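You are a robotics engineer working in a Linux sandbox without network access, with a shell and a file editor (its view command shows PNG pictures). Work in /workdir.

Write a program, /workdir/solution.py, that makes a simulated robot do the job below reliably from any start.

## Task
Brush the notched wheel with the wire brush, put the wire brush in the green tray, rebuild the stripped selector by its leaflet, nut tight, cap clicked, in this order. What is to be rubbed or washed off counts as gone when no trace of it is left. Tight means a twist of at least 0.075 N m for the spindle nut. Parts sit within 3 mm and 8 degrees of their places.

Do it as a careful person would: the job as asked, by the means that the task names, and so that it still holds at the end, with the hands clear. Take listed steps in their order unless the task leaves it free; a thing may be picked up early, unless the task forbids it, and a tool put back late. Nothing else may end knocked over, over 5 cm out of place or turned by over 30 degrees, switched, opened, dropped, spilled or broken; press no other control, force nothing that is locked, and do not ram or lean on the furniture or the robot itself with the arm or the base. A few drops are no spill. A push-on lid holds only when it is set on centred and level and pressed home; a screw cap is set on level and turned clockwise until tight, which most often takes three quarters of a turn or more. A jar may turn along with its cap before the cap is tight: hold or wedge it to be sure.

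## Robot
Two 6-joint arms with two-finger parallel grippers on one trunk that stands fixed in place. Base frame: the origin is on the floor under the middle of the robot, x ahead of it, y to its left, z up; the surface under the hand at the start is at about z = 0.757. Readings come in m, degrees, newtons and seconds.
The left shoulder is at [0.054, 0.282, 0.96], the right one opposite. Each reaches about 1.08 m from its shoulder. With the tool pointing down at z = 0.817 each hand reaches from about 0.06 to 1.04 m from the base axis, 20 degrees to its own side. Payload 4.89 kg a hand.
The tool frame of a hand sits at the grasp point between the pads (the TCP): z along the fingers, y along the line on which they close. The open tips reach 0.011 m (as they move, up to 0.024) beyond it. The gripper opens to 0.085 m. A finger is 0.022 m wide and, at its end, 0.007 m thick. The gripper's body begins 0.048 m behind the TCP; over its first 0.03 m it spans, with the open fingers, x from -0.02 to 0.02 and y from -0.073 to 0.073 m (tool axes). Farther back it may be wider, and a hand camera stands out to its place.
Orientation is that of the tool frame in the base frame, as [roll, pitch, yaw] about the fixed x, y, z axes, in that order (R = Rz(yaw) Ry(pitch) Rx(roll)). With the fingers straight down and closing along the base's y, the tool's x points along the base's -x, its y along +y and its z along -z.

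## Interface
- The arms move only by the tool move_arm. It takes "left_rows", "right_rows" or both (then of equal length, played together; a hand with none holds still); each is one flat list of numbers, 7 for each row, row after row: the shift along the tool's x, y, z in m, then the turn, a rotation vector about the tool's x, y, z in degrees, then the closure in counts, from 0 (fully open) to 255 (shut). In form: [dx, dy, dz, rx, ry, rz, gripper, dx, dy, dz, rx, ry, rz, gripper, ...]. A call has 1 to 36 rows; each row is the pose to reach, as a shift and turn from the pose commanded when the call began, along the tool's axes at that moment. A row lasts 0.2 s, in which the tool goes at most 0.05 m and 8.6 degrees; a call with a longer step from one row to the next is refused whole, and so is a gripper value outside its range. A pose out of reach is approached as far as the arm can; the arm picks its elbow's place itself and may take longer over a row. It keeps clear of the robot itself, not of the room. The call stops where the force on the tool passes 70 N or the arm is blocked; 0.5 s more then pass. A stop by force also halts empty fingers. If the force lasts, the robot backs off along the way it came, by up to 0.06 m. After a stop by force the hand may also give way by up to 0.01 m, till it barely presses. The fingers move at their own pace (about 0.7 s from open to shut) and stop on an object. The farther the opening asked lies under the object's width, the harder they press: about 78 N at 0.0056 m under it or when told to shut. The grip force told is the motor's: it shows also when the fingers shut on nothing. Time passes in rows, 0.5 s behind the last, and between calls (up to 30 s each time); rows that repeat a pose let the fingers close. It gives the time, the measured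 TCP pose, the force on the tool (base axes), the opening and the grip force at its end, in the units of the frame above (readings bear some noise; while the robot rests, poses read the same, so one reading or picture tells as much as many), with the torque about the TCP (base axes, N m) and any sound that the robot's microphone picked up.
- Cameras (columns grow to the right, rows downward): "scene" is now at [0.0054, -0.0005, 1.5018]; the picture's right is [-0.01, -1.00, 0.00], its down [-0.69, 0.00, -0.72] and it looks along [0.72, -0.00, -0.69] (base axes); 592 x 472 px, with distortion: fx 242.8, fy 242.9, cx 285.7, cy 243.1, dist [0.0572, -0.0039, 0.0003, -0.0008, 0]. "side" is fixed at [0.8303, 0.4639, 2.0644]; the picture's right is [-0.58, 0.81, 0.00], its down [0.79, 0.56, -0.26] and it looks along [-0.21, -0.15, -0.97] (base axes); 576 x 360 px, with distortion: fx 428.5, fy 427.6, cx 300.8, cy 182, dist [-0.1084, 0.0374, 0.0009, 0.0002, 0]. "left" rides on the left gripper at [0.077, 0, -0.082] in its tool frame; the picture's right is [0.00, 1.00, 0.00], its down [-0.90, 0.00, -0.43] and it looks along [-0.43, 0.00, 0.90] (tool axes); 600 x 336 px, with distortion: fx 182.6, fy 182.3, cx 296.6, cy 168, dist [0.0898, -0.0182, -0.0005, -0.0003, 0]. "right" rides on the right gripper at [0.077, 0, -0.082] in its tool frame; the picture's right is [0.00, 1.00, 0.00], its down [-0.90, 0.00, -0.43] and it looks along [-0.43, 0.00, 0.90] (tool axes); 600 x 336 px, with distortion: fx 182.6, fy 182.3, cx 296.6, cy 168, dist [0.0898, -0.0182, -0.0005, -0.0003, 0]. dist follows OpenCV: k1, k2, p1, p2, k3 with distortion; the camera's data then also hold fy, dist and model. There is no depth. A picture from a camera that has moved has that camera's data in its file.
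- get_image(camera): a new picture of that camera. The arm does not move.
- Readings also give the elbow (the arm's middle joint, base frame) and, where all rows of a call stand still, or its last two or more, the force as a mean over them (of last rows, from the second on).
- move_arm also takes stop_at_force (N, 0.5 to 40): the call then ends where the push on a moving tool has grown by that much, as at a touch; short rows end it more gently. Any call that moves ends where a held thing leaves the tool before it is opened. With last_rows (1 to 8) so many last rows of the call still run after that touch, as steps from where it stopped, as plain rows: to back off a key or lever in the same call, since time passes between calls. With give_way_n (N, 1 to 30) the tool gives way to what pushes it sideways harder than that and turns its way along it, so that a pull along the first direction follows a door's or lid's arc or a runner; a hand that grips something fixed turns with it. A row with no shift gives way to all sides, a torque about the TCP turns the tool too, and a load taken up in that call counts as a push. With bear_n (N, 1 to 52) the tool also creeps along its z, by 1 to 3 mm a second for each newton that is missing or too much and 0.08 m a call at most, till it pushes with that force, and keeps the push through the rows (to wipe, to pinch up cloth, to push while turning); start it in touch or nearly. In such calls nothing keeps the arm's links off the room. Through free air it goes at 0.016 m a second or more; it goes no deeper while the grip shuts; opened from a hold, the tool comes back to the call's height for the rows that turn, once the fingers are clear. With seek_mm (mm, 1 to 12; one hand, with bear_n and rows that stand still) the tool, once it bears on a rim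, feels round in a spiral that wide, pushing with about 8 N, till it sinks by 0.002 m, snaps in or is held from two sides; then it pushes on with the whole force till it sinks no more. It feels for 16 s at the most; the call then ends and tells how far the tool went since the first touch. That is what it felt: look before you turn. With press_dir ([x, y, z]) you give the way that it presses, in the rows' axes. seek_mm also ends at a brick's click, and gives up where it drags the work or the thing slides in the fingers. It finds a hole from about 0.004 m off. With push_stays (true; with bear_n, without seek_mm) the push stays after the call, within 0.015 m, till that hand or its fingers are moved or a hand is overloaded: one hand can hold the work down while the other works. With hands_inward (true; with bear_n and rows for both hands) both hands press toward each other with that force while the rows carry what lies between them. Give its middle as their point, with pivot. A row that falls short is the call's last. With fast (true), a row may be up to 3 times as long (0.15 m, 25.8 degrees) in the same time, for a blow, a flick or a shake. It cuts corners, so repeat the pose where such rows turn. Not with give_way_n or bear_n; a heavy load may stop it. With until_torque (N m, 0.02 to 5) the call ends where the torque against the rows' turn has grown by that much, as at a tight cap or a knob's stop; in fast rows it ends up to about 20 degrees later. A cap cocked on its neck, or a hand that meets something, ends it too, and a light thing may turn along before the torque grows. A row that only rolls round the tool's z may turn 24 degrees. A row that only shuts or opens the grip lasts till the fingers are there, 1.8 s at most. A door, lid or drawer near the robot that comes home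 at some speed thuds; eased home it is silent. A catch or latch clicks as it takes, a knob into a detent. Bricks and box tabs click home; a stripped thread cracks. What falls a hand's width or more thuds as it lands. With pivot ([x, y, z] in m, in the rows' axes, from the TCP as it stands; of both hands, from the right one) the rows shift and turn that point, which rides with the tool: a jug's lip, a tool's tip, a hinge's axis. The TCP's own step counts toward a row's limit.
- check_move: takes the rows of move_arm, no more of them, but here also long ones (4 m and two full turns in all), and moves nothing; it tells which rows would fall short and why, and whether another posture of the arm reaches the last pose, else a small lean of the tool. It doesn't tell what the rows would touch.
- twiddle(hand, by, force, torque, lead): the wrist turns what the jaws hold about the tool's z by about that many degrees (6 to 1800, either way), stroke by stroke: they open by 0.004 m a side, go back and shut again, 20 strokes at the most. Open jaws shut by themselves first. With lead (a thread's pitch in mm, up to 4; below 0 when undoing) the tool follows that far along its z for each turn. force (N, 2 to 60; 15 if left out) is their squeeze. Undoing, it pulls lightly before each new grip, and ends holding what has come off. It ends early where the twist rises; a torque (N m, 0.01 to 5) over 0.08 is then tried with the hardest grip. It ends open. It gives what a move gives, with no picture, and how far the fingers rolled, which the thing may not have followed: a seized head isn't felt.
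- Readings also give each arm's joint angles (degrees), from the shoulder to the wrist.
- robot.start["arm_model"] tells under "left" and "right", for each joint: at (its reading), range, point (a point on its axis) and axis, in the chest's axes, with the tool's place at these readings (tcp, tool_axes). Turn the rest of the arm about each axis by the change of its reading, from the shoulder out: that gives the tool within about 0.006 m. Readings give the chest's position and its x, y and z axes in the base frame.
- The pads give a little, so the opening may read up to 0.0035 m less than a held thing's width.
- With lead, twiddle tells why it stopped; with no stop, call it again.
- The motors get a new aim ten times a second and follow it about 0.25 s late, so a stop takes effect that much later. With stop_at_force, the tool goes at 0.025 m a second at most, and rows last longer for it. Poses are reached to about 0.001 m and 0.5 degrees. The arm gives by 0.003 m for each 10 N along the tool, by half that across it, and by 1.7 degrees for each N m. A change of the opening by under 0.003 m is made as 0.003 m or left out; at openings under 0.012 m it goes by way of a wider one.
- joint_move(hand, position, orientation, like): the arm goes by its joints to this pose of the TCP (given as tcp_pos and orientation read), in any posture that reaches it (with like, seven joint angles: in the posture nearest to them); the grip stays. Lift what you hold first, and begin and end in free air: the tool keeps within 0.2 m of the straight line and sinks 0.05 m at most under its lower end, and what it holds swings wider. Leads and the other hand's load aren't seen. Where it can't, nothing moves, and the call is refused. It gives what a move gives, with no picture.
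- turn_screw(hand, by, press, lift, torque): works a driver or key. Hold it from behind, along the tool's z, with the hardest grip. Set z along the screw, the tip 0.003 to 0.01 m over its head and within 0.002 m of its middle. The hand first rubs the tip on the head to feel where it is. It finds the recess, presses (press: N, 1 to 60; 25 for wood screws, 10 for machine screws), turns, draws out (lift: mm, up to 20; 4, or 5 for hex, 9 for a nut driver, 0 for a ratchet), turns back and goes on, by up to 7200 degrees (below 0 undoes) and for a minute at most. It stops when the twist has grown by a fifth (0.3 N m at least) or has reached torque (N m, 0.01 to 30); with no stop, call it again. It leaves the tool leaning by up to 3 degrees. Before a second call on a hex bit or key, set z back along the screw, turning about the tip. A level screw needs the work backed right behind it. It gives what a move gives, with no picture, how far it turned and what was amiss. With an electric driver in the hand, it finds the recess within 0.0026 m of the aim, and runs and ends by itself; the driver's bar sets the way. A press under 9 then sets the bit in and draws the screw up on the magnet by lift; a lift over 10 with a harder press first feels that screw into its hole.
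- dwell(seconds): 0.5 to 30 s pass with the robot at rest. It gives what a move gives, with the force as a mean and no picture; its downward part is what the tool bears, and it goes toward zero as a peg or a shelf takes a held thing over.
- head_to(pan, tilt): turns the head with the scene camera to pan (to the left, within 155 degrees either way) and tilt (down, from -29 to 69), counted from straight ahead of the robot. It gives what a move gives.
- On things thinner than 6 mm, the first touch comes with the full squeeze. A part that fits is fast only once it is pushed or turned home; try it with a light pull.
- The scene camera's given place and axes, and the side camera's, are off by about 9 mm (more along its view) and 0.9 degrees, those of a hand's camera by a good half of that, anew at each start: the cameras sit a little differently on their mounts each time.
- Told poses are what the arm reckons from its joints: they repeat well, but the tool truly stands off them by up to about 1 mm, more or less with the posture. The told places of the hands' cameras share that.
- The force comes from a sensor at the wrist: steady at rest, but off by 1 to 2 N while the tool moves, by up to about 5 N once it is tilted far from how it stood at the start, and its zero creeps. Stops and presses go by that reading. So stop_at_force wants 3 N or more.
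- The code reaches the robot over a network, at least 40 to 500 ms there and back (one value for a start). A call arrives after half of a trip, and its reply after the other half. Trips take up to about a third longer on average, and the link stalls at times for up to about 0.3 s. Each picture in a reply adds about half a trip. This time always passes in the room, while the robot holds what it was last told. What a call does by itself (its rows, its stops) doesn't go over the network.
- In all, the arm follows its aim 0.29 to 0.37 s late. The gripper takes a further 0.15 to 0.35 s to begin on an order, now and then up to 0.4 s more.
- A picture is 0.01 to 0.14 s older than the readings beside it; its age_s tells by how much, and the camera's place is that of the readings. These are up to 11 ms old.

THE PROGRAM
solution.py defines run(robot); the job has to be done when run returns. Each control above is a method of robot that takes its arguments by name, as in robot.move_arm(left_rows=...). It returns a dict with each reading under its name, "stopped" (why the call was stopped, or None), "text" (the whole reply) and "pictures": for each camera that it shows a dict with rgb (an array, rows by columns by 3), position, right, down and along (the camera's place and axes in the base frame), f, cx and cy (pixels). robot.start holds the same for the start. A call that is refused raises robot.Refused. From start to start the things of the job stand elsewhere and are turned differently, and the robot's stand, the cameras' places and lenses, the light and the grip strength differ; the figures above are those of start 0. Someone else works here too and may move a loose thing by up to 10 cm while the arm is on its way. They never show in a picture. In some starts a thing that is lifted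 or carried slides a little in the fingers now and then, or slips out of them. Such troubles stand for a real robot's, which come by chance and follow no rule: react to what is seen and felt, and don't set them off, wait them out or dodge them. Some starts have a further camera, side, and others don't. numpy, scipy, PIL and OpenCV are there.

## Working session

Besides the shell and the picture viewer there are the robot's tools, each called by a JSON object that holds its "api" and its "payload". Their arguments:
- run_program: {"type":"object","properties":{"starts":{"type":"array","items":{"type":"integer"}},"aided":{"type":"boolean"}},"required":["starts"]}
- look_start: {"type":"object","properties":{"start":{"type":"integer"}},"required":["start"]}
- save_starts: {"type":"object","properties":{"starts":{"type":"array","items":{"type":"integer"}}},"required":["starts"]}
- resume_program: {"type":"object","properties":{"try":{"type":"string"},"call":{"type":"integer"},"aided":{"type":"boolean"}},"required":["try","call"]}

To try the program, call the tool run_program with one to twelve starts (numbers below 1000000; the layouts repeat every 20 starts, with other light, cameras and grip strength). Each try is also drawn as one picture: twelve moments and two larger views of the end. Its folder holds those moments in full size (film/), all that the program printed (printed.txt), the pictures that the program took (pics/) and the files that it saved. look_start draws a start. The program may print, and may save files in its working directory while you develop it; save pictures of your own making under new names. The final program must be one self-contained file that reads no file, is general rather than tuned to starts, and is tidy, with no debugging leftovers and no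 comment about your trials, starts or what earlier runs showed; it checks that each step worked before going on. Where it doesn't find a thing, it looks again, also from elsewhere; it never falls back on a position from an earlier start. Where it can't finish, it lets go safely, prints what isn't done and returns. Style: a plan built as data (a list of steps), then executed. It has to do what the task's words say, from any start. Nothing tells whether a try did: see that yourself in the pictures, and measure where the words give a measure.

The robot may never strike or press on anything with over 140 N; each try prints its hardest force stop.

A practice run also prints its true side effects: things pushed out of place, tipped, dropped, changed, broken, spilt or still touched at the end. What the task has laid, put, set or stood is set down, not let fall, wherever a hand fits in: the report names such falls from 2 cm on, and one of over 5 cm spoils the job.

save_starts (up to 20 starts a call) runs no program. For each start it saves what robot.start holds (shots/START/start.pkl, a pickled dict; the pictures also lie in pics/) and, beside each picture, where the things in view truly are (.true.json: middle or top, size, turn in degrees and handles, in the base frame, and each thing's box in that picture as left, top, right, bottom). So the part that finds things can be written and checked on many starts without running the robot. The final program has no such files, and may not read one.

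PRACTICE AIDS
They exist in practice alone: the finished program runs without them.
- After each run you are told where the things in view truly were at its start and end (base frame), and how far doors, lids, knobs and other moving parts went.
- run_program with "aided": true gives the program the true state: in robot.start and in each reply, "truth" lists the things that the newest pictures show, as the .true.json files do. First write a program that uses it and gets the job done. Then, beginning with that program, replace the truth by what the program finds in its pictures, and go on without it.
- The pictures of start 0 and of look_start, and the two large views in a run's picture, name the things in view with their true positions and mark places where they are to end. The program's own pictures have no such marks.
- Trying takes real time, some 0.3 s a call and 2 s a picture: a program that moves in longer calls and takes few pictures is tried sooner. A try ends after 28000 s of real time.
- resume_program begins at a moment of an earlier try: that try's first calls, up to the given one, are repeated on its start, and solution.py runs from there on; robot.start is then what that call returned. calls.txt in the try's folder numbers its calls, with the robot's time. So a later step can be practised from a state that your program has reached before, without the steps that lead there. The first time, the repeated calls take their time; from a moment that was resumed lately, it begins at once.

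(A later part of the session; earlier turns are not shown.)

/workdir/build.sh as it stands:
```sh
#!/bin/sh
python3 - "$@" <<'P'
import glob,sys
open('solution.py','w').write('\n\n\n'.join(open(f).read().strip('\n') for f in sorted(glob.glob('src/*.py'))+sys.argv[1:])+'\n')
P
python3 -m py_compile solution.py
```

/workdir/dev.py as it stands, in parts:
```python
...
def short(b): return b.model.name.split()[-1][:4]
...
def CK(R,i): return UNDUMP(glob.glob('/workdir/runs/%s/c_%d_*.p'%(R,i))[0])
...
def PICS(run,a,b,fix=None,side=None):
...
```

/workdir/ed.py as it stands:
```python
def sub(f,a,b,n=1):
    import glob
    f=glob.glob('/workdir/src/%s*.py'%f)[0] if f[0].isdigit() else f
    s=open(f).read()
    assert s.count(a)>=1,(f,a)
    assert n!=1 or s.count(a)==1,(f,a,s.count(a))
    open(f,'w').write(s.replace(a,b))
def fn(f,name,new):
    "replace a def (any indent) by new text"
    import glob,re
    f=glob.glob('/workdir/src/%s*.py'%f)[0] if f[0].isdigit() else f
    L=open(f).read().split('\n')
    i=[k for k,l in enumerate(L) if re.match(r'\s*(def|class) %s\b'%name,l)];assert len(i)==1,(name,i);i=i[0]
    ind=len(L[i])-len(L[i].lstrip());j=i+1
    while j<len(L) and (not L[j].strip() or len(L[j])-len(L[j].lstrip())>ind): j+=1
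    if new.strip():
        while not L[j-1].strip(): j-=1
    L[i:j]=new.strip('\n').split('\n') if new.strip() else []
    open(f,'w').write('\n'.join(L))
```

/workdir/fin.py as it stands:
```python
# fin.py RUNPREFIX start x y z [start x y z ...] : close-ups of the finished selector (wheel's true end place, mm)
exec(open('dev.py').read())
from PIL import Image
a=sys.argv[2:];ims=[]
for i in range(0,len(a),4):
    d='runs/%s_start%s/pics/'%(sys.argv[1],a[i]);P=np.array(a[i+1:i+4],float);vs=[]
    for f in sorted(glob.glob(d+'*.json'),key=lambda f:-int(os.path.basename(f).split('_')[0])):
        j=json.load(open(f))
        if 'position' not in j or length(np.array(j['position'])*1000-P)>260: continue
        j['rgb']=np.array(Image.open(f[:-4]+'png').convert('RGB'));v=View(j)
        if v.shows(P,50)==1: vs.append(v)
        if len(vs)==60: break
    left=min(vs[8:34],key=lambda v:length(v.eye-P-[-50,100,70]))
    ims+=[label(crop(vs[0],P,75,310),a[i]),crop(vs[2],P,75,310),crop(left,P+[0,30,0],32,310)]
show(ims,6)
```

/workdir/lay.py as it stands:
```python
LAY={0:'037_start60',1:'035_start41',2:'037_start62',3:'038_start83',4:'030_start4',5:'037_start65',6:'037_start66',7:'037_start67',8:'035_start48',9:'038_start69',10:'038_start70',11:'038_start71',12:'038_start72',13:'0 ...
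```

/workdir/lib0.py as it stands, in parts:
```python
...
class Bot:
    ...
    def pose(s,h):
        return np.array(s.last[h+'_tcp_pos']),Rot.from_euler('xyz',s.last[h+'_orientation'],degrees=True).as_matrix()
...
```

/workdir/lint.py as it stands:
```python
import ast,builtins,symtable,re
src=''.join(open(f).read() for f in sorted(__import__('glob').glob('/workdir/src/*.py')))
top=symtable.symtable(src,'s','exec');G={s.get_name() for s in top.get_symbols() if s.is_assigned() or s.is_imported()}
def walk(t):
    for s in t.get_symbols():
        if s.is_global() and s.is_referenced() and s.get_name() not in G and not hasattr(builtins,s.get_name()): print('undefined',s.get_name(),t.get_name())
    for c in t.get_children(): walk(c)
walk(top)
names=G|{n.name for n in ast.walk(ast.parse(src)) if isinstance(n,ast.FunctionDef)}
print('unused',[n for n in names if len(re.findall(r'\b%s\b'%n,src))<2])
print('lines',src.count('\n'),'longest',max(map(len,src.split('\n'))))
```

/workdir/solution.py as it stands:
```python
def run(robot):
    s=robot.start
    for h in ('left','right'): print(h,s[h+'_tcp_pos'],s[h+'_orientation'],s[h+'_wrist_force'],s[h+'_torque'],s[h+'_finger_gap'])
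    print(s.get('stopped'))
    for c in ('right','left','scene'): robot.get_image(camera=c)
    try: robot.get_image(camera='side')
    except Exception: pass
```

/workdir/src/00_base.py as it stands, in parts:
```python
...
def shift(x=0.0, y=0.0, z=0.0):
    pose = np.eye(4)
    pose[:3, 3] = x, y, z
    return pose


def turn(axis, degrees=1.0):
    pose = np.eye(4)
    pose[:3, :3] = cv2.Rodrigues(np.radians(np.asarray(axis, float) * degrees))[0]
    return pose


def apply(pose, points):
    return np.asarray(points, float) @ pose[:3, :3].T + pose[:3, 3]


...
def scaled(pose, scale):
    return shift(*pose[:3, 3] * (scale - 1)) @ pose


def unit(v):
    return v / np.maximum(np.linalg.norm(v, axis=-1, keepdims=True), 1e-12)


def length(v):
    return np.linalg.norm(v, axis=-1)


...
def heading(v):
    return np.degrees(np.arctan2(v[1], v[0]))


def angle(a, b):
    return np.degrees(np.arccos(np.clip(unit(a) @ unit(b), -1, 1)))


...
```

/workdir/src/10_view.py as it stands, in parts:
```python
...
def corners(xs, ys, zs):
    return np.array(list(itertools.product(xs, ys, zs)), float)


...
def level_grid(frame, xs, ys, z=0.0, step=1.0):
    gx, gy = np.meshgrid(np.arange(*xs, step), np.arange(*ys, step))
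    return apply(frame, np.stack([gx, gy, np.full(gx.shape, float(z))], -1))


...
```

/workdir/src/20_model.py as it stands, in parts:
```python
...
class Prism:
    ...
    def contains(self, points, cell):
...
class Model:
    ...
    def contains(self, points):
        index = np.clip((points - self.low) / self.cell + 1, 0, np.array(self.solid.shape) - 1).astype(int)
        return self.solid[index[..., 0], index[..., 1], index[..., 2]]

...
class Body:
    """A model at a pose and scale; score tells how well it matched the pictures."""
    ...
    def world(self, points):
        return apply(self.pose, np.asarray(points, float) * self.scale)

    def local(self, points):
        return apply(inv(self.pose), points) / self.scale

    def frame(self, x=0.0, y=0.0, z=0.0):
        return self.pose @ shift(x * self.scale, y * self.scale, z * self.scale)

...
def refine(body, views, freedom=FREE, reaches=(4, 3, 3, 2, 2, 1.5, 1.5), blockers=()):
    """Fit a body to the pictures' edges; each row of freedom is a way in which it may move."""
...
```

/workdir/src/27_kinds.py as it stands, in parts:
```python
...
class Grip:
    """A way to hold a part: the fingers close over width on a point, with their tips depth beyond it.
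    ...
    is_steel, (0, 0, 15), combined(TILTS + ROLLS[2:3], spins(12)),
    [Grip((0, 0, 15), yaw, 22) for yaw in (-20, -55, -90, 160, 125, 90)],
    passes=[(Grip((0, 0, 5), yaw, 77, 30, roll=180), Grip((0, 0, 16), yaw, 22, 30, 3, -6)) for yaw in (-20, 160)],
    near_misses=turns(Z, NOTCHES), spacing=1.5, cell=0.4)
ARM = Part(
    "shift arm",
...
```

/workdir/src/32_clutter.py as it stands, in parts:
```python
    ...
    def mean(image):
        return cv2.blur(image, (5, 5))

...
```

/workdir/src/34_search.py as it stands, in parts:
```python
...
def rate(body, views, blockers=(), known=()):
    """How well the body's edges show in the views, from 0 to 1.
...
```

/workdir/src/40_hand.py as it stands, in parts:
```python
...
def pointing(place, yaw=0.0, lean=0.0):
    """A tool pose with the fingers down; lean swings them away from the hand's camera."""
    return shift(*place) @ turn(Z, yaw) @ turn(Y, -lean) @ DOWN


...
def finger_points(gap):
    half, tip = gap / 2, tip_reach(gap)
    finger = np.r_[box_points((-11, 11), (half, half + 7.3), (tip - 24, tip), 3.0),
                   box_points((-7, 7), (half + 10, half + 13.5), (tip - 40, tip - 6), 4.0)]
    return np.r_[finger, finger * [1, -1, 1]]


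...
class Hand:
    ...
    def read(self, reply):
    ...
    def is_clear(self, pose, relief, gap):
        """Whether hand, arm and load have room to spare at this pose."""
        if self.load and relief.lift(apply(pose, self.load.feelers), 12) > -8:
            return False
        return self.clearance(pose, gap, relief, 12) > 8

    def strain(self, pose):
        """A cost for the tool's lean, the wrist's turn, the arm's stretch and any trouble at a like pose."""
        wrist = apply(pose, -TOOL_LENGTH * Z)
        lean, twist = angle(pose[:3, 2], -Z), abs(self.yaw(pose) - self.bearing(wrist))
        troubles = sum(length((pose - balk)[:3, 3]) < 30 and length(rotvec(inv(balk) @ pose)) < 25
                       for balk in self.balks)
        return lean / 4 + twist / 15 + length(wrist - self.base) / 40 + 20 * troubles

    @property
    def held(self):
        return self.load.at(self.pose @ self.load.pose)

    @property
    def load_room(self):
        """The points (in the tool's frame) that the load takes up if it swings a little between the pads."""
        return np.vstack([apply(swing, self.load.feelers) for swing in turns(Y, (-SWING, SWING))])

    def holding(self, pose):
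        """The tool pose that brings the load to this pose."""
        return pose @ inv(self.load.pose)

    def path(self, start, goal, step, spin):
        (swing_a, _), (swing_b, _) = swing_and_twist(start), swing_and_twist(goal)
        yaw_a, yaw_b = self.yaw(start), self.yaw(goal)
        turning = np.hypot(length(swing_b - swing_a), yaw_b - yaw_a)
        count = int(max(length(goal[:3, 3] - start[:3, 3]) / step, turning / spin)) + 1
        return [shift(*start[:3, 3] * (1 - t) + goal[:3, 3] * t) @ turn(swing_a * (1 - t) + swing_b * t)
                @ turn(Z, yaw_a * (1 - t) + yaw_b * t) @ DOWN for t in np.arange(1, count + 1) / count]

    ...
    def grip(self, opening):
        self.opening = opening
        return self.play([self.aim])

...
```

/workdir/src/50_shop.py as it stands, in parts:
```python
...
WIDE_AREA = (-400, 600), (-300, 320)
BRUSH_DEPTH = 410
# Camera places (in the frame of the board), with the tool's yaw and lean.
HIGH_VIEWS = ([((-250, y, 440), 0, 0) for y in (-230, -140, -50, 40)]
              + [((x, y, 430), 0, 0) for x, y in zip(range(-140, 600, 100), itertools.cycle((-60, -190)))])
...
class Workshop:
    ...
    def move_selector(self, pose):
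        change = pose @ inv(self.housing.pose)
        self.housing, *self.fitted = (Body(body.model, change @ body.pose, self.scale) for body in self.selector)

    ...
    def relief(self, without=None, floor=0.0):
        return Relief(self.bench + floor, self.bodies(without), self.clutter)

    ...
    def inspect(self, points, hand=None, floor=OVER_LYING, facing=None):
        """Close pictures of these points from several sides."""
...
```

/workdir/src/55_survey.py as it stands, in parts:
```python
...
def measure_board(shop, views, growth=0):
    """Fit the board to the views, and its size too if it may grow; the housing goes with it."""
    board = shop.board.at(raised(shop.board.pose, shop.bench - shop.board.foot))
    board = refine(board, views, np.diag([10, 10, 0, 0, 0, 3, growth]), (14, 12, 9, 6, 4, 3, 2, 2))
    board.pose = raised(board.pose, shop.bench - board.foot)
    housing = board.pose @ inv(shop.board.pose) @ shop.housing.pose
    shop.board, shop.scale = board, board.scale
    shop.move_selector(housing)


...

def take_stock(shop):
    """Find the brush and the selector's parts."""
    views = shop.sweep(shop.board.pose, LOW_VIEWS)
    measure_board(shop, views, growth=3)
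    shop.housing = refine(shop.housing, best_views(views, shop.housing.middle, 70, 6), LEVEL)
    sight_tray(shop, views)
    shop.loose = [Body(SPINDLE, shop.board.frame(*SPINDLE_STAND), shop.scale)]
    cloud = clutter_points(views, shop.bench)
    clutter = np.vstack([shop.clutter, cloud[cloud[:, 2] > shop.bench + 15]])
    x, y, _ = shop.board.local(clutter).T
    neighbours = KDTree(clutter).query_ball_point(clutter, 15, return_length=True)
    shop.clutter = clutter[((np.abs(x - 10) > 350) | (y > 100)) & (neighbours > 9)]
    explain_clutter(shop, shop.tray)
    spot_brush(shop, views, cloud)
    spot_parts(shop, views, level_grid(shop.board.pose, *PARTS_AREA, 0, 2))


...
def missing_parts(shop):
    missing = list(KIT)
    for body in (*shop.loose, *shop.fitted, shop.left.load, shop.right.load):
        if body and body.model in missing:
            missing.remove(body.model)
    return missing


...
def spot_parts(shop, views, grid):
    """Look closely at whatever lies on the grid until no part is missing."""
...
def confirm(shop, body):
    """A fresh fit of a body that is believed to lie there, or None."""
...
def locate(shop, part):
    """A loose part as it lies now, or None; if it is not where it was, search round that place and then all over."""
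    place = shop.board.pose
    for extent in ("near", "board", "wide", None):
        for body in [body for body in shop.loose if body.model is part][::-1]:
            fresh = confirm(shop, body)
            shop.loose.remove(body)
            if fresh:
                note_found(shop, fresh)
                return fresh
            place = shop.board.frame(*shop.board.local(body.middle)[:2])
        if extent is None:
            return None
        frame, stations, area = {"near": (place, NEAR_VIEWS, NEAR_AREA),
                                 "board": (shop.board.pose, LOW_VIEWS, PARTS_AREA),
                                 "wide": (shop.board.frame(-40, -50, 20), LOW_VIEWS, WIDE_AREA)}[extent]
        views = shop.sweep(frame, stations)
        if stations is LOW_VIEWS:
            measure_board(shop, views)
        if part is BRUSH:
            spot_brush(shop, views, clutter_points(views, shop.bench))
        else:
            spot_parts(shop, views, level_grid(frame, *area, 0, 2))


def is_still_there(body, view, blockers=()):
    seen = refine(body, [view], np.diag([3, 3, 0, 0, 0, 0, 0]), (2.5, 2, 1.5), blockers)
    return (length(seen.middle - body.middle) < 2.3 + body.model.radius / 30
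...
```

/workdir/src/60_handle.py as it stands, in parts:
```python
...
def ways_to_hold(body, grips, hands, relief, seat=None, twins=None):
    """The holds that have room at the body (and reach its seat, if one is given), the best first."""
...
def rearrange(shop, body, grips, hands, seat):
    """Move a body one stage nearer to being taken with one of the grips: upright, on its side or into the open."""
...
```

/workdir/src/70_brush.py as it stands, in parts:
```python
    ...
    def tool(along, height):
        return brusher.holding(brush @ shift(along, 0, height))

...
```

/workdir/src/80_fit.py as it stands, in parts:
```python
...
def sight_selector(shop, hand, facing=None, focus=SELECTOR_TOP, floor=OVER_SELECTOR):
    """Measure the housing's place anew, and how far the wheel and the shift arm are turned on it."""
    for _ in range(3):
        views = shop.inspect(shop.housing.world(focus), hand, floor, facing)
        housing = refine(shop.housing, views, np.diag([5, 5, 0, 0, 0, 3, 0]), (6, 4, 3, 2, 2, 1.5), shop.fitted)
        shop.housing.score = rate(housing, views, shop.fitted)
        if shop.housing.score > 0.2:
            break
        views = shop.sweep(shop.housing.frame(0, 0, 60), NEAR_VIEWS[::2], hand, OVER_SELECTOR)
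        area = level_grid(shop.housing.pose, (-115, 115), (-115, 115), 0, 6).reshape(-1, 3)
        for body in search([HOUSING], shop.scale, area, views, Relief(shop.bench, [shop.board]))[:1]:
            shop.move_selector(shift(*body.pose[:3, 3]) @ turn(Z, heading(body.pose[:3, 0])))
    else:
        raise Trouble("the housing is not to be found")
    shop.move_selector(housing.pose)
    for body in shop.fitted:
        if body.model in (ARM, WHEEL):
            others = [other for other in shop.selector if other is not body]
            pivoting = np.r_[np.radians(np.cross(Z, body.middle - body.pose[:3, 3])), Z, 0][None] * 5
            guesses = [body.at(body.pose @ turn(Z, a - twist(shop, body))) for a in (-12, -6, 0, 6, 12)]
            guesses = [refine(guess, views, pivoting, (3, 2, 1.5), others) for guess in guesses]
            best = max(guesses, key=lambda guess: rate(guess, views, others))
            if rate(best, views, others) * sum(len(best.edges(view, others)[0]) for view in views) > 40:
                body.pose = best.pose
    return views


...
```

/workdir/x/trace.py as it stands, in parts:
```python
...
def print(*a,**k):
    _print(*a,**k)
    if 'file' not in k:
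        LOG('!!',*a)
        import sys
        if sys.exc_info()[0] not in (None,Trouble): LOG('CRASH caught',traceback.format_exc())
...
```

```bash
cd /workdir && cat > e1.py <<'E'
from ed import *
sub('50','BRUSH_DEPTH = 410\n','BRUSH_DEPTH = 410\nLEAFLET_WIDTH, LEAFLET_HEIGHT, LEAFLET_MARGIN = 480, 295, 25\n')
sub('55','''    shop.clutter = clutter[((np.abs(x - 10) > 350) | (y > 100)) & (neighbours > 9)]
''','''    clutter = clutter[((np.abs(x - 10) > 350) | (y > 100)) & (neighbours > 9)]
    shop.clutter = np.vstack([clutter, whole_leaflet(shop, clutter)])
''')
sub('55','''def take_stock(shop):''','''def whole_leaflet(shop, clutter):
    """Points all over the sheet that stands left of the board: the clutter has its print, but not its margins."""
    x, y, z = shop.board.local(clutter).T
    points = clutter[(x < BOARD_SPAN[0][0]) & (y < 150) & (z > 40)]
    for tolerance in (40, 20, 10, 6):
        if len(points) < 500:
            return np.zeros((0, 3))
        middle, normal = points.mean(0), np.linalg.eigh(np.cov(points.T))[1][:, 0]
        points = points[np.abs((points - middle) @ normal) < tolerance]
    left, slope = unit(np.cross(Z, normal * normal[0])), Z - normal * normal[2]
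    edge = ((points - middle) @ left).min()
    top = min(points[:, 2].max() + LEAFLET_MARGIN, shop.bench + LEAFLET_HEIGHT)
    grid = corners(np.arange(edge, edge + LEAFLET_WIDTH, 5), np.arange(top, shop.bench, -5) - middle[2], [0])
    return middle + grid @ [left, slope / slope[2], Z]


def take_stock(shop):''')
E
PYTHONPATH=. python3 e1.py; ./build.sh; cat > t3.py <<'E'
exec(open('dev.py').read());exec(open('lay.py').read())
for s,r in LAY.items():
    shop=CK(r,2);L=whole_leaflet(shop,shop.clutter);p=shop.board.local(L)*shop.scale
    out=[]
    for cl in (shop.clutter,np.vstack([shop.clutter,L])):
        shop.clutter=cl;o={}
        for b in shop.loose:
            if shop.board.local(b.middle)[0]>-50: continue
            st=next(x.details for x in PLAN if x.details.get('part') is b.model);R=shop.relief(without=b)
            h=ways_to_hold(b,st['grips'],shop.hands,R,shop.housing.pose@scaled(st['seat'],shop.scale))
            o[short(b)]='%d%s%d'%(len(h),h[0].hand.name[0],h[0].cost) if h else 'c%d'%len(ways_to_hold(b,b.model.carries,shop.hands,R))
        out.append(o)
    R=shop.relief();rest=pointing((470,520,shop.bench+390))
    print(s,p.min(0).round(),p.max(0).round(),shop.left.is_clear(rest,R,85),{k:(v,out[1][k]) for k,v in out[0].items() if v!=out[1][k]})
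E
python3 t3.py
cat > t2.py <<'E'
exec(open('dev.py').read())
for sc in (0.92,1.0):
  body=Body(WHEEL,np.eye(4),sc)
  for lean in (-15,15):
    print(sc,lean,[yaw for yaw in range(-180,180,10) if WHEEL.contains(body.local(apply(Grip((0,0,15),yaw,22,lean,3,-0.4*lean).tool(body),np.vstack([finger_points(round(22*sc+k)) for k in (3,8,12)])))).sum()])
E
python3 t2.py
```

```text
0 [-847. -149.   -5.] [-345.  141.  280.] True {}
1 [-893.  -95.   -6.] [-411.   89.  284.] True {}
2 [-876. -109.   -4.] [-381.  132.  286.] True {}
3 [-879.  -70.   -4.] [-390.  138.  276.] True {}
4 [-904. -116.   -5.] [-423.   62.  275.] True {}
5 [-891. -149.   -5.] [-396.   85.  280.] True {'leve': ('c62', 'c57'), 'spri': ('c300', 'c260')}
6 [-859. -139.   -4.] [-356.  162.  286.] True {}
7 [-906. -146.   -4.] [-417.   63.  286.] True {}
8 [-893. -193.   -4.] [-390.   97.  286.] True {}
9 [-860. -113.   -3.] [-369.  110.  287.] True {'leve': ('1l45', 'c19')}
10 [-899. -164.   -4.] [-397.  142.  271.] True {'cap': ('c382', 'c314')}
11 [-870.  -52.   -6.] [-391.  123.  279.] True {}
12 [-886. -131.   -5.] [-386.  134.  275.] True {}
13 [-879. -146.   -5.] [-379.  123.  275.] True {}
14 [-860. -183.   -3.] [-362.   70.  287.] True {'spri': ('c272', 'c252')}
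15 [-846. -180.   -4.] [-349.   67.  286.] True {}
16 [-867. -134.   -7.] [-365.  147.  283.] True {'spri': ('c764', 'c708')}
17 [-857.  -35.   -8.] [-370.  170.  287.] True {}
18 [-864.  -40.   -7.] [-379.  151.  283.] True {}
19 [-898. -166.   -4.] [-404.   66.  286.] True {}
0.92 -15 [-180, -170, -160, -150, -140, 10, 20, 30, 40, 50, 60, 70, 170]
0.92 15 [-170, -160, -150, -140, -130, -120, -110, -10, 0, 10, 20, 30, 40]
1.0 -15 [-180, -170, -160, -150, 20, 30, 40, 50, 60, 70, 160, 170]
1.0 15 [-160, -150, -140, -130, -120, -110, -20, -10, 0, 10, 20, 30]
```

```bash
cd /workdir && cat > e2.py <<'E'
from ed import *
sub('27','''    [Grip((0, 0, 15), yaw, 22) for yaw in (-20, -55, -90, 160, 125, 90)],
''','''    [Grip((0, 0, 15), yaw, 22) for yaw in (-20, -55, -90, 160, 125, 90)]
    + [Grip((0, 0, 15), yaw + half_turn, 22, lean, 3, ahead, cost=20)
       for yaw in (-10, -55, -90, 150, 125, 90) for half_turn, lean, ahead in ((0, -15, 6), (180, 15, -6))],
''')
sub('60','''        return False
    hand.grip(0)
    if hold.body.model is SPINDLE''','''        return False
    if width > 50:
        # A wide, flat body that gives way would tip up on its edge if the fingers went on closing.
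        hand.grip(width - 10)
        if hand.gap < width - 7:
            return False
    hand.grip(0)
    if hold.body.model is SPINDLE''')
sub('50','''    @property
    def front(self):''','''    @property
    def spindle_in_stand(self):
        return Body(SPINDLE, self.board.frame(*SPINDLE_STAND), self.scale)

    def move_board(self, board):
        """Note the board's new place; the spindle goes with it while it is in its stand."""
        standing = [body for body in self.loose if length(body.middle - self.spindle_in_stand.middle) < 5]
        self.board = board
        for body in standing:
            body.pose = shift(*self.spindle_in_stand.middle - body.middle) @ body.pose

    @property
    def front(self):''')
sub('55','''    shop.board, shop.scale = board, board.scale
    shop.move_selector(housing)
''','''    shop.scale = board.scale
    shop.move_board(board)
    shop.move_selector(housing)


def follow_housing(shop, before, views):
    """If the housing has left its pose of before, see whether the board has gone with it."""
    if length((shop.housing.pose - before)[:3, 3]) > 6:
        boards = [shop.board, shop.board.at(shop.housing.pose @ inv(before) @ shop.board.pose)]
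        boards = [refine(board, views, np.diag([3, 3, 0, 0, 0, 1, 0])) for board in boards]
        shop.move_board(max(boards, key=lambda board: rate(board, views)))
''')
sub('55','''    shop.loose = [Body(SPINDLE, shop.board.frame(*SPINDLE_STAND), shop.scale)]''','''    shop.loose = [shop.spindle_in_stand]''')
sub('55','''            spot_parts(shop, views, level_grid(frame, *area, 0, 2))

''','''            spot_parts(shop, views, level_grid(frame, *area, 0, 2))
        if stations is LOW_VIEWS and part is SPINDLE and part in missing_parts(shop):
            shop.loose.append(shop.spindle_in_stand)

''')
sub('80','''    for _ in range(3):
        views = shop.inspect(shop.housing.world(focus), hand, floor, facing)''','''    before = shop.housing.pose
    for _ in range(3):
        views = shop.inspect(shop.housing.world(focus), hand, floor, facing)''')
sub('80','''    shop.move_selector(housing.pose)
    for body in shop.fitted:''','''    shop.move_selector(housing.pose)
    follow_housing(shop, before, views)
    for body in shop.fitted:''')
E
PYTHONPATH=. python3 e2.py; ./build.sh; python3 lint.py; cat > t2.py <<'E'
exec(open('dev.py').read());exec(open('lay.py').read())
class Got(Exception): pass
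def pick(shop,body,hold): raise Got('%s w%.0f ah%.0f cost %.0f tilt %.0f'%(hold.hand.name,hold.grip.width,hold.grip.ahead,hold.cost,angle(hold.tool[:3,2],-Z)))
for s,r in list(LAY.items())+[(10,'031_start10')]:
    shop=CK(r,2);shop.clutter=np.vstack([shop.clutter,whole_leaflet(shop,shop.clutter)])
    for b in shop.loose:
        if b.model is WHEEL: grips,hands,seat=WHEEL_GRIPS,[shop.left],None
        elif shop.board.local(b.middle)[0]<-270:
            st=next(x.details for x in PLAN if x.details.get('part') is b.model);grips,hands,seat=st['grips'],shop.hands,shop.housing.pose@scaled(st['seat'],shop.scale)
        else: continue
        if ways_to_hold(b,grips,hands,shop.relief(without=b),seat): continue
        try: rearrange(shop,b,grips,hands,seat)
        except Exception as e: print(s,short(b),e)
E
python3 t2.py
```

```text
unused []
lines 2571 longest 120
2 shoe left w12 ah0 cost 15 tilt 0
5 leve left w9 ah0 cost 36 tilt 4
5 spri left w13 ah-8 cost 28 tilt 20
9 leve left w14 ah-8 cost 25 tilt 11
10 whee right w22 ah-6 cost 47 tilt 9
14 leve left w14 ah-8 cost 26 tilt 22
14 spri left w13 ah0 cost 21 tilt 10
15 whee right w22 ah0 cost 19 tilt 0
17 shoe left w18 ah-8 cost 45 tilt 0
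18 leve left w9 ah0 cost 40 tilt 8
10 whee right w22 ah-6 cost 47 tilt 9
```

```bash
cd /workdir && cat > t1.py <<'E'
exec(open('dev.py').read())
shop=CK('031_start10',3)
vs={v.id:v for v in PICS('049_start410',70,550)}
def grp(a,b): return [v for i,v in vs.items() if a<=i<=b]
shop.bench+=2.75;measure_board(shop,grp(70,128))
sp=next(b for b in shop.loose if b.model is SPINDLE);print(sp.middle,shop.board.pose[:3,3])
before=shop.housing.pose;g=grp(502,508)
h=refine(shop.housing.at(shift(782,72,before[2,3])@turn(Z,-96.5)),g,np.diag([5,5,0,0,0,3,0]),(6,4,3,2,2,1.5));shop.move_selector(h.pose)
follow_housing(shop,before,g);print(h.pose[:3,3],sp.middle,shop.board.pose[:3,3],heading(shop.board.pose[:3,0]))
shop.inspect=lambda *a,**k:grp(542,549)
r=confirm(shop,sp);print(r and (r.middle,r.likeness))
E
python3 t1.py; mkdir -p bak/src053 && cp src/*.py bak/src053/ && cp solution.py bak/solution053.py; tail -c 300 solution.py
```

```text
[ 796.27 -134.92  810.65] [799.08  68.53 778.95]
[782.63  73.58 778.95] [ 766.41 -130.63  810.65] [780.55  72.34 778.95] -96.70962079826174
(array([ 765.27, -131.3 ,  810.17]), np.float64(1.7298264492941182))
.park(hand)


def run(robot):
    shop = Workshop(robot)
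    undone = list(itertools.dropwhile(lambda step: carry_out(shop, step), PLAN))
    carry_out(shop, Step("withdraw the hands", withdraw))
    print("Not done: " + "; ".join(step.title for step in undone) if undone else "All steps are done.")
```

{"api": "run_program", "payload": {"starts": [410,413,509,505,514,510]}}

```text
start 410: the program ran to its end; ended at 1813 s after 891 calls; force stops 0; side effects: none; picture: runs/053_start410/film.png
truly, at the start (base frame, m): wire brush middle [0.991, -0.273, 0.782], turned 165.0 degrees; notched wheel middle [0.835, -0.07, 0.791], turned 170.0 degrees; green tray top [0.752, -0.44, 0.771], turned -74.0 degrees; shift arm middle [0.781, -0.239, 0.786], turned -81.0 degrees; selector spindle middle [0.802, -0.132, 0.808], turned -93.0 degrees; lever spring middle [0.716, -0.038, 0.783], turned -132.0 degrees; detent lever middle [0.766, 0.355, 0.782], turned -116.0 degrees; brass shoe middle [0.708, 0.025, 0.781], turned -93.0 degrees; cable adjuster middle [0.695, -0.122, 0.782], turned -3.0 degrees; cable adjuster middle [0.692, -0.185, 0.782], turned -3.0 degrees; spindle nut middle [0.81, 0.206, 0.781], turned 5.0 degrees; black pivot cap middle [0.844, 0.267, 0.781], turned -169.0 degrees; green tray middle [0.752, -0.44, 0.774], turned -74.0 degrees; piston middle [0.631, -0.64, 0.798], turned -63.0 degrees
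truly, at the end (base frame, m): wire brush middle [0.752, -0.439, 0.786], turned 106.0 degrees; notched wheel middle [0.802, 0.071, 0.849], turned -95.0 degrees; green tray top [0.752, -0.44, 0.771], turned -74.0 degrees; shift arm middle [0.781, 0.073, 0.81], turned -94.0 degrees; selector spindle middle [0.802, 0.072, 0.832], turned -95.0 degrees; lever spring middle [0.83, 0.113, 0.843], turned -57.0 degrees; detent lever middle [0.819, 0.113, 0.849], turned -92.0 degrees; brass shoe middle [0.756, 0.074, 0.814], turned -94.0 degrees; cable adjuster middle [0.829, 0.01, 0.844], turned -5.0 degrees; cable adjuster middle [0.808, 0.011, 0.844], turned -5.0 degrees; spindle nut middle [0.802, 0.072, 0.861], turned 28.0 degrees; black pivot cap middle [0.83, 0.113, 0.863], turned 164.0 degrees; piston middle [0.631, -0.64, 0.798], turned -63.0 degrees
truly, parts that move: roller lever turns from 0 (shut) to 18 (open) degrees: 0 at the start, 0 to 0 on the way, 0 at the end; selector wheel turns from -36 (shut) to 36 (open) degrees: 0 at the start, 0 to 0 on the way, 0 at the end; lever roller turns from 0 (shut) to 360 (open) degrees: 0.1 at the start, 0.1 to 0.1 on the way, 0.1 at the end; degreaser spray trigger turns from 0 (shut) to 20 (open) degrees: -0 at the start, -0 to -0 on the way, -0 at the end
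All steps are done.

start 413: the program ran to its end; ended at 1960 s after 1084 calls; force stops 0; side effects: none; picture: runs/053_start413/film.png
truly, at the start (base frame, m): wire brush middle [0.793, -0.252, 0.784], turned 71.0 degrees; notched wheel middle [0.605, -0.071, 0.794], turned 84.0 degrees; green tray top [0.573, -0.441, 0.773], turned -75.0 degrees; shift arm middle [0.572, -0.19, 0.787], turned 111.0 degrees; selector spindle middle [0.627, -0.15, 0.809], turned -91.0 degrees; lever spring middle [0.543, -0.003, 0.784], turned 97.0 degrees; detent lever middle [0.469, 0.176, 0.775], turned -32.0 degrees; brass shoe middle [0.572, 0.156, 0.783], turned 15.0 degrees; cable adjuster middle [0.523, -0.143, 0.783], turned -1.0 degrees; cable adjuster middle [0.521, -0.205, 0.783], turned -1.0 degrees; spindle nut middle [0.606, 0.168, 0.783], turned -83.0 degrees; black pivot cap middle [0.52, 0.222, 0.783], turned -140.0 degrees; green tray middle [0.573, -0.441, 0.776], turned -75.0 degrees; selector housing middle [0.623, 0.049, 0.821], turned -91.0 degrees; selector parts board middle [0.579, 0.041, 0.783], turned -91.0 degrees; rubber clog middle [0.846, -0.581, 0.803], turned -96.0 degrees
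truly, at the end (base frame, m): wire brush middle [0.571, -0.439, 0.788], turned -75.0 degrees; notched wheel middle [0.622, 0.049, 0.849], turned -93.0 degrees; green tray top [0.573, -0.441, 0.774], turned -75.0 degrees; shift arm middle [0.602, 0.051, 0.811], turned -93.0 degrees; selector spindle middle [0.622, 0.05, 0.833], turned -93.0 degrees; lever spring middle [0.649, 0.091, 0.843], turned 128.0 degrees; detent lever middle [0.637, 0.091, 0.849], turned -93.0 degrees; brass shoe middle [0.577, 0.052, 0.815], turned 89.0 degrees; cable adjuster middle [0.629, -0.01, 0.844], turned -3.0 degrees; cable adjuster middle [0.65, -0.01, 0.844], turned -3.0 degrees; spindle nut middle [0.622, 0.049, 0.862], turned -86.0 degrees; black pivot cap middle [0.648, 0.091, 0.863], turned -129.0 degrees; gear selector leaflet middle [0.622, 0.663, 0.904], turned -104.0 degrees; piston middle [0.473, -0.667, 0.799], turned -61.0 degrees; green tray middle [0.573, -0.441, 0.776], turned -75.0 degrees; stator plate middle [0.456, -0.752, 0.779], turned -81.0 degrees
truly, parts that move: roller lever turns from 0 (shut) to 18 (open) degrees: 0.1 at the start, 0.1 to 0.1 on the way, 0.1 at the end; selector wheel turns from -36 (shut) to 36 (open) degrees: 0 at the start, 0 to 0 on the way, 0 at the end; lever roller turns from 0 (shut) to 360 (open) degrees: 0.2 at the start, 0.2 to 0.2 on the way, 0.2 at the end; degreaser spray trigger turns from 0 (shut) to 20 (open) degrees: -0 at the start, -0 to -0 on the way, -0 at the end
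set the notched wheel down: the notched wheel slipped from the fingers
set the notched wheel down: the wire brush slipped from the fingers
screw the nut tight: the spindle nut slipped from the fingers
All steps are done.

start 509: the program ran to its end; ended at 1707 s after 850 calls; force stops 0; side effects: none; picture: runs/053_start509/film.png
truly, at the start (base frame, m): wire brush middle [0.824, -0.085, 0.767], turned -175.0 degrees; notched wheel middle [0.695, 0.069, 0.771], turned 162.0 degrees; green tray top [0.539, -0.298, 0.757], turned -104.0 degrees; shift arm middle [0.63, 0.364, 0.77], turned -28.0 degrees; selector spindle middle [0.639, -0.004, 0.792], turned -94.0 degrees; lever spring middle [0.7, 0.364, 0.768], turned 2.0 degrees; detent lever middle [0.723, 0.488, 0.759], turned 143.0 degrees; brass shoe middle [0.63, 0.477, 0.766], turned -53.0 degrees; cable adjuster middle [0.536, 0.008, 0.767], turned -4.0 degrees; cable adjuster middle [0.532, -0.053, 0.767], turned -4.0 degrees; spindle nut middle [0.642, 0.299, 0.766], turned 154.0 degrees; black pivot cap middle [0.558, 0.335, 0.766], turned 76.0 degrees; selector housing middle [0.645, 0.194, 0.804], turned -94.0 degrees; green tray middle [0.539, -0.298, 0.76], turned -104.0 degrees; selector parts board middle [0.601, 0.188, 0.766], turned -94.0 degrees; selector wheel middle [0.884, 0.388, 0.797], turned to 0.0 degrees (shut -36.0, open 36.0)
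truly, at the end (base frame, m): wire brush middle [0.539, -0.296, 0.771], turned -104.0 degrees; notched wheel middle [0.644, 0.193, 0.831], turned -95.0 degrees; green tray top [0.539, -0.298, 0.757], turned -104.0 degrees; shift arm middle [0.623, 0.196, 0.794], turned -95.0 degrees; selector spindle middle [0.644, 0.194, 0.816], turned -95.0 degrees; brass shoe middle [0.598, 0.198, 0.798], turned -97.0 degrees; cable adjuster middle [0.668, 0.133, 0.827], turned -5.0 degrees; cable adjuster middle [0.648, 0.135, 0.827], turned -5.0 degrees; piston middle [0.461, -0.514, 0.782], turned -64.0 degrees; stator plate middle [0.44, -0.598, 0.763], turned 96.0 degrees; degreaser spray trigger middle [0.795, -0.714, 0.978], turned to -0.0 degrees (shut 0.0, open 20.0); parts wash pan middle [0.585, -0.744, 0.791], turned -94.0 degrees
truly, parts that move: selector wheel turns from -36 (shut) to 36 (open) degrees: 0 at the start, 0 to 0 on the way, 0 at the end; degreaser spray trigger turns from 0 (shut) to 20 (open) degrees: -0 at the start, -0 to -0 on the way, -0 at the end; roller lever turns from 0 (shut) to 18 (open) degrees: 0 at the start, 0 to 0 on the way, 0 at the end; lever roller turns from 0 (shut) to 360 (open) degrees: 0 at the start, 0 to 0 on the way, 0 at the end
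All steps are done.

start 505: the program ran to its end; ended at 2034 s after 925 calls; force stops 0; side effects: none; picture: runs/053_start505/film.png
truly, at the start (base frame, m): wire brush middle [0.866, -0.459, 0.778], turned 141.0 degrees; notched wheel middle [0.732, -0.194, 0.789], turned 78.0 degrees; green tray top [0.608, -0.547, 0.768], turned -99.0 degrees; shift arm middle [0.64, -0.132, 0.782], turned 73.0 degrees; selector spindle middle [0.723, -0.268, 0.803], turned -102.0 degrees; lever spring middle [0.848, 0.213, 0.771], turned 177.0 degrees; detent lever middle [0.75, 0.232, 0.77], turned 111.0 degrees; brass shoe middle [0.808, 0.092, 0.778], turned -76.0 degrees; cable adjuster middle [0.624, -0.242, 0.778], turned -12.0 degrees; cable adjuster middle [0.612, -0.301, 0.778], turned -12.0 degrees; spindle nut middle [0.758, 0.083, 0.777], turned 136.0 degrees; black pivot cap middle [0.784, 0.134, 0.778], turned -44.0 degrees; green tray middle [0.608, -0.547, 0.771], turned -99.0 degrees; selector housing middle [0.756, -0.075, 0.815], turned -102.0 degrees; selector parts board middle [0.712, -0.076, 0.778], turned -102.0 degrees
truly, at the end (base frame, m): wire brush middle [0.608, -0.545, 0.782], turned 81.0 degrees; notched wheel middle [0.757, -0.075, 0.842], turned -104.0 degrees; green tray top [0.608, -0.547, 0.768], turned -99.0 degrees; shift arm middle [0.738, -0.07, 0.805], turned -104.0 degrees; selector spindle middle [0.757, -0.075, 0.826], turned -104.0 degrees; lever spring middle [0.791, -0.04, 0.836], turned 155.0 degrees; detent lever middle [0.779, -0.039, 0.842], turned -101.0 degrees; brass shoe middle [0.715, -0.064, 0.809], turned -105.0 degrees; cable adjuster middle [0.772, -0.138, 0.837], turned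 -15.0 degrees; cable adjuster middle [0.753, -0.133, 0.837], turned -14.0 degrees; spindle nut middle [0.757, -0.075, 0.854], turned -93.0 degrees; black pivot cap middle [0.79, -0.041, 0.856], turned -46.0 degrees; green tray middle [0.608, -0.547, 0.771], turned -99.0 degrees; piston middle [0.475, -0.751, 0.795], turned -72.0 degrees
truly, parts that move: roller lever turns from 0 (shut) to 18 (open) degrees: 0 at the start, 0 to 0 on the way, 0 at the end; selector wheel turns from -36 (shut) to 36 (open) degrees: 0 at the start, 0 to 0 on the way, 0 at the end; degreaser spray trigger turns from 0 (shut) to 20 (open) degrees: -0 at the start, -0 to -0 on the way, -0 at the end; lever roller turns from 0 (shut) to 360 (open) degrees: 0 at the start, 0 to 0 on the way, 0 at the end
put on the detent lever: the detent lever slipped from the fingers
All steps are done.

start 514: the program ran to its end; ended at 1761 s after 1004 calls; force stops 0; side effects: none; picture: runs/053_start514/film.png
truly, at the start (base frame, m): wire brush middle [0.847, -0.148, 0.768], turned 66.0 degrees; notched wheel middle [0.651, -0.064, 0.776], turned -164.0 degrees; green tray top [0.616, -0.442, 0.758], turned -96.0 degrees; shift arm middle [0.628, 0.093, 0.772], turned -104.0 degrees; selector spindle middle [0.71, -0.127, 0.794], turned -94.0 degrees; lever spring middle [0.728, 0.386, 0.761], turned 129.0 degrees; detent lever middle [0.666, 0.395, 0.76], turned -48.0 degrees; brass shoe middle [0.661, 0.242, 0.768], turned 18.0 degrees; cable adjuster middle [0.607, -0.115, 0.768], turned -4.0 degrees; cable adjuster middle [0.602, -0.176, 0.768], turned -4.0 degrees; spindle nut middle [0.718, 0.258, 0.767], turned 17.0 degrees; black pivot cap middle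 [0.67, 0.296, 0.768], turned 37.0 degrees; selector parts board middle [0.673, 0.065, 0.768], turned -94.0 degrees; selector housing middle [0.717, 0.071, 0.805], turned -94.0 degrees; green tray middle [0.616, -0.442, 0.761], turned -96.0 degrees
truly, at the end (base frame, m): 
truly, parts that move: roller lever turns from 0 (shut) to 18 (open) degrees: 0 at the start, 0 to 0 on the way, 0 at the end; selector wheel turns from -36 (shut) to 36 (open) degrees: 0 at the start, 0 to 0 on the way, 0 at the end; lever roller turns from 0 (shut) to 360 (open) degrees: 0.1 at the start, 0.1 to 0.1 on the way, 0.1 at the end
All steps are done.

start 510: the program ran to its end; ended at 1893 s after 910 calls; force stops 0; side effects: none; picture: runs/053_start510/film.png
truly, at the start (base frame, m): wire brush middle [0.991, -0.273, 0.782], turned 165.0 degrees; notched wheel middle [0.835, -0.07, 0.791], turned 170.0 degrees; green tray top [0.752, -0.44, 0.771], turned -74.0 degrees; shift arm middle [0.781, -0.239, 0.786], turned -81.0 degrees; selector spindle middle [0.802, -0.132, 0.808], turned -93.0 degrees; lever spring middle [0.716, -0.038, 0.783], turned -132.0 degrees; detent lever middle [0.766, 0.355, 0.782], turned -116.0 degrees; brass shoe middle [0.708, 0.025, 0.781], turned -93.0 degrees; cable adjuster middle [0.695, -0.122, 0.782], turned -3.0 degrees; cable adjuster middle [0.692, -0.185, 0.782], turned -3.0 degrees; spindle nut middle [0.81, 0.206, 0.781], turned 5.0 degrees; black pivot cap middle [0.844, 0.267, 0.781], turned -169.0 degrees; green tray middle [0.752, -0.44, 0.774], turned -74.0 degrees; piston middle [0.631, -0.64, 0.798], turned -63.0 degrees; selector parts board middle [0.758, 0.065, 0.781], turned -93.0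 degrees; selector housing middle [0.803, 0.072, 0.82], turned -93.0 degrees
truly, at the end (base frame, m): wire brush middle [0.752, -0.44, 0.786], turned 105.0 degrees; notched wheel middle [0.802, 0.071, 0.849], turned -94.0 degrees; green tray top [0.752, -0.44, 0.771], turned -74.0 degrees; shift arm middle [0.781, 0.073, 0.81], turned -93.0 degrees; selector spindle middle [0.802, 0.072, 0.832], turned -94.0 degrees; lever spring middle [0.83, 0.113, 0.843], turned -54.0 degrees; detent lever middle [0.819, 0.113, 0.849], turned -93.0 degrees; brass shoe middle [0.755, 0.075, 0.814], turned -95.0 degrees; cable adjuster middle [0.829, 0.01, 0.844], turned -5.0 degrees; cable adjuster middle [0.808, 0.011, 0.844], turned -5.0 degrees; spindle nut middle [0.802, 0.072, 0.861], turned 27.0 degrees; black pivot cap middle [0.83, 0.113, 0.863], turned 178.0 degrees; piston middle [0.631, -0.64, 0.798], turned -63.0 degrees
truly, parts that move: roller lever turns from 0 (shut) to 18 (open) degrees: 0 at the start, 0 to 0 on the way, 0 at the end; selector wheel turns from -36 (shut) to 36 (open) degrees: 0 at the start, 0 to 0 on the way, 0 at the end; lever roller turns from 0 (shut) to 360 (open) degrees: 0.1 at the start, 0.1 to 0.1 on the way, 0.1 at the end; degreaser spray trigger turns from 0 (shut) to 20 (open) degrees: -0 at the start, -0 to -0 on the way, -0 at the end
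All steps are done.
```

```bash
cd /workdir; python3 fin.py 053 410 802 71 849 413 622 49 849 509 644 193 831 505 757 -75 842 514 717 71 833 510 802 71 849
```

```text
(no output)
```

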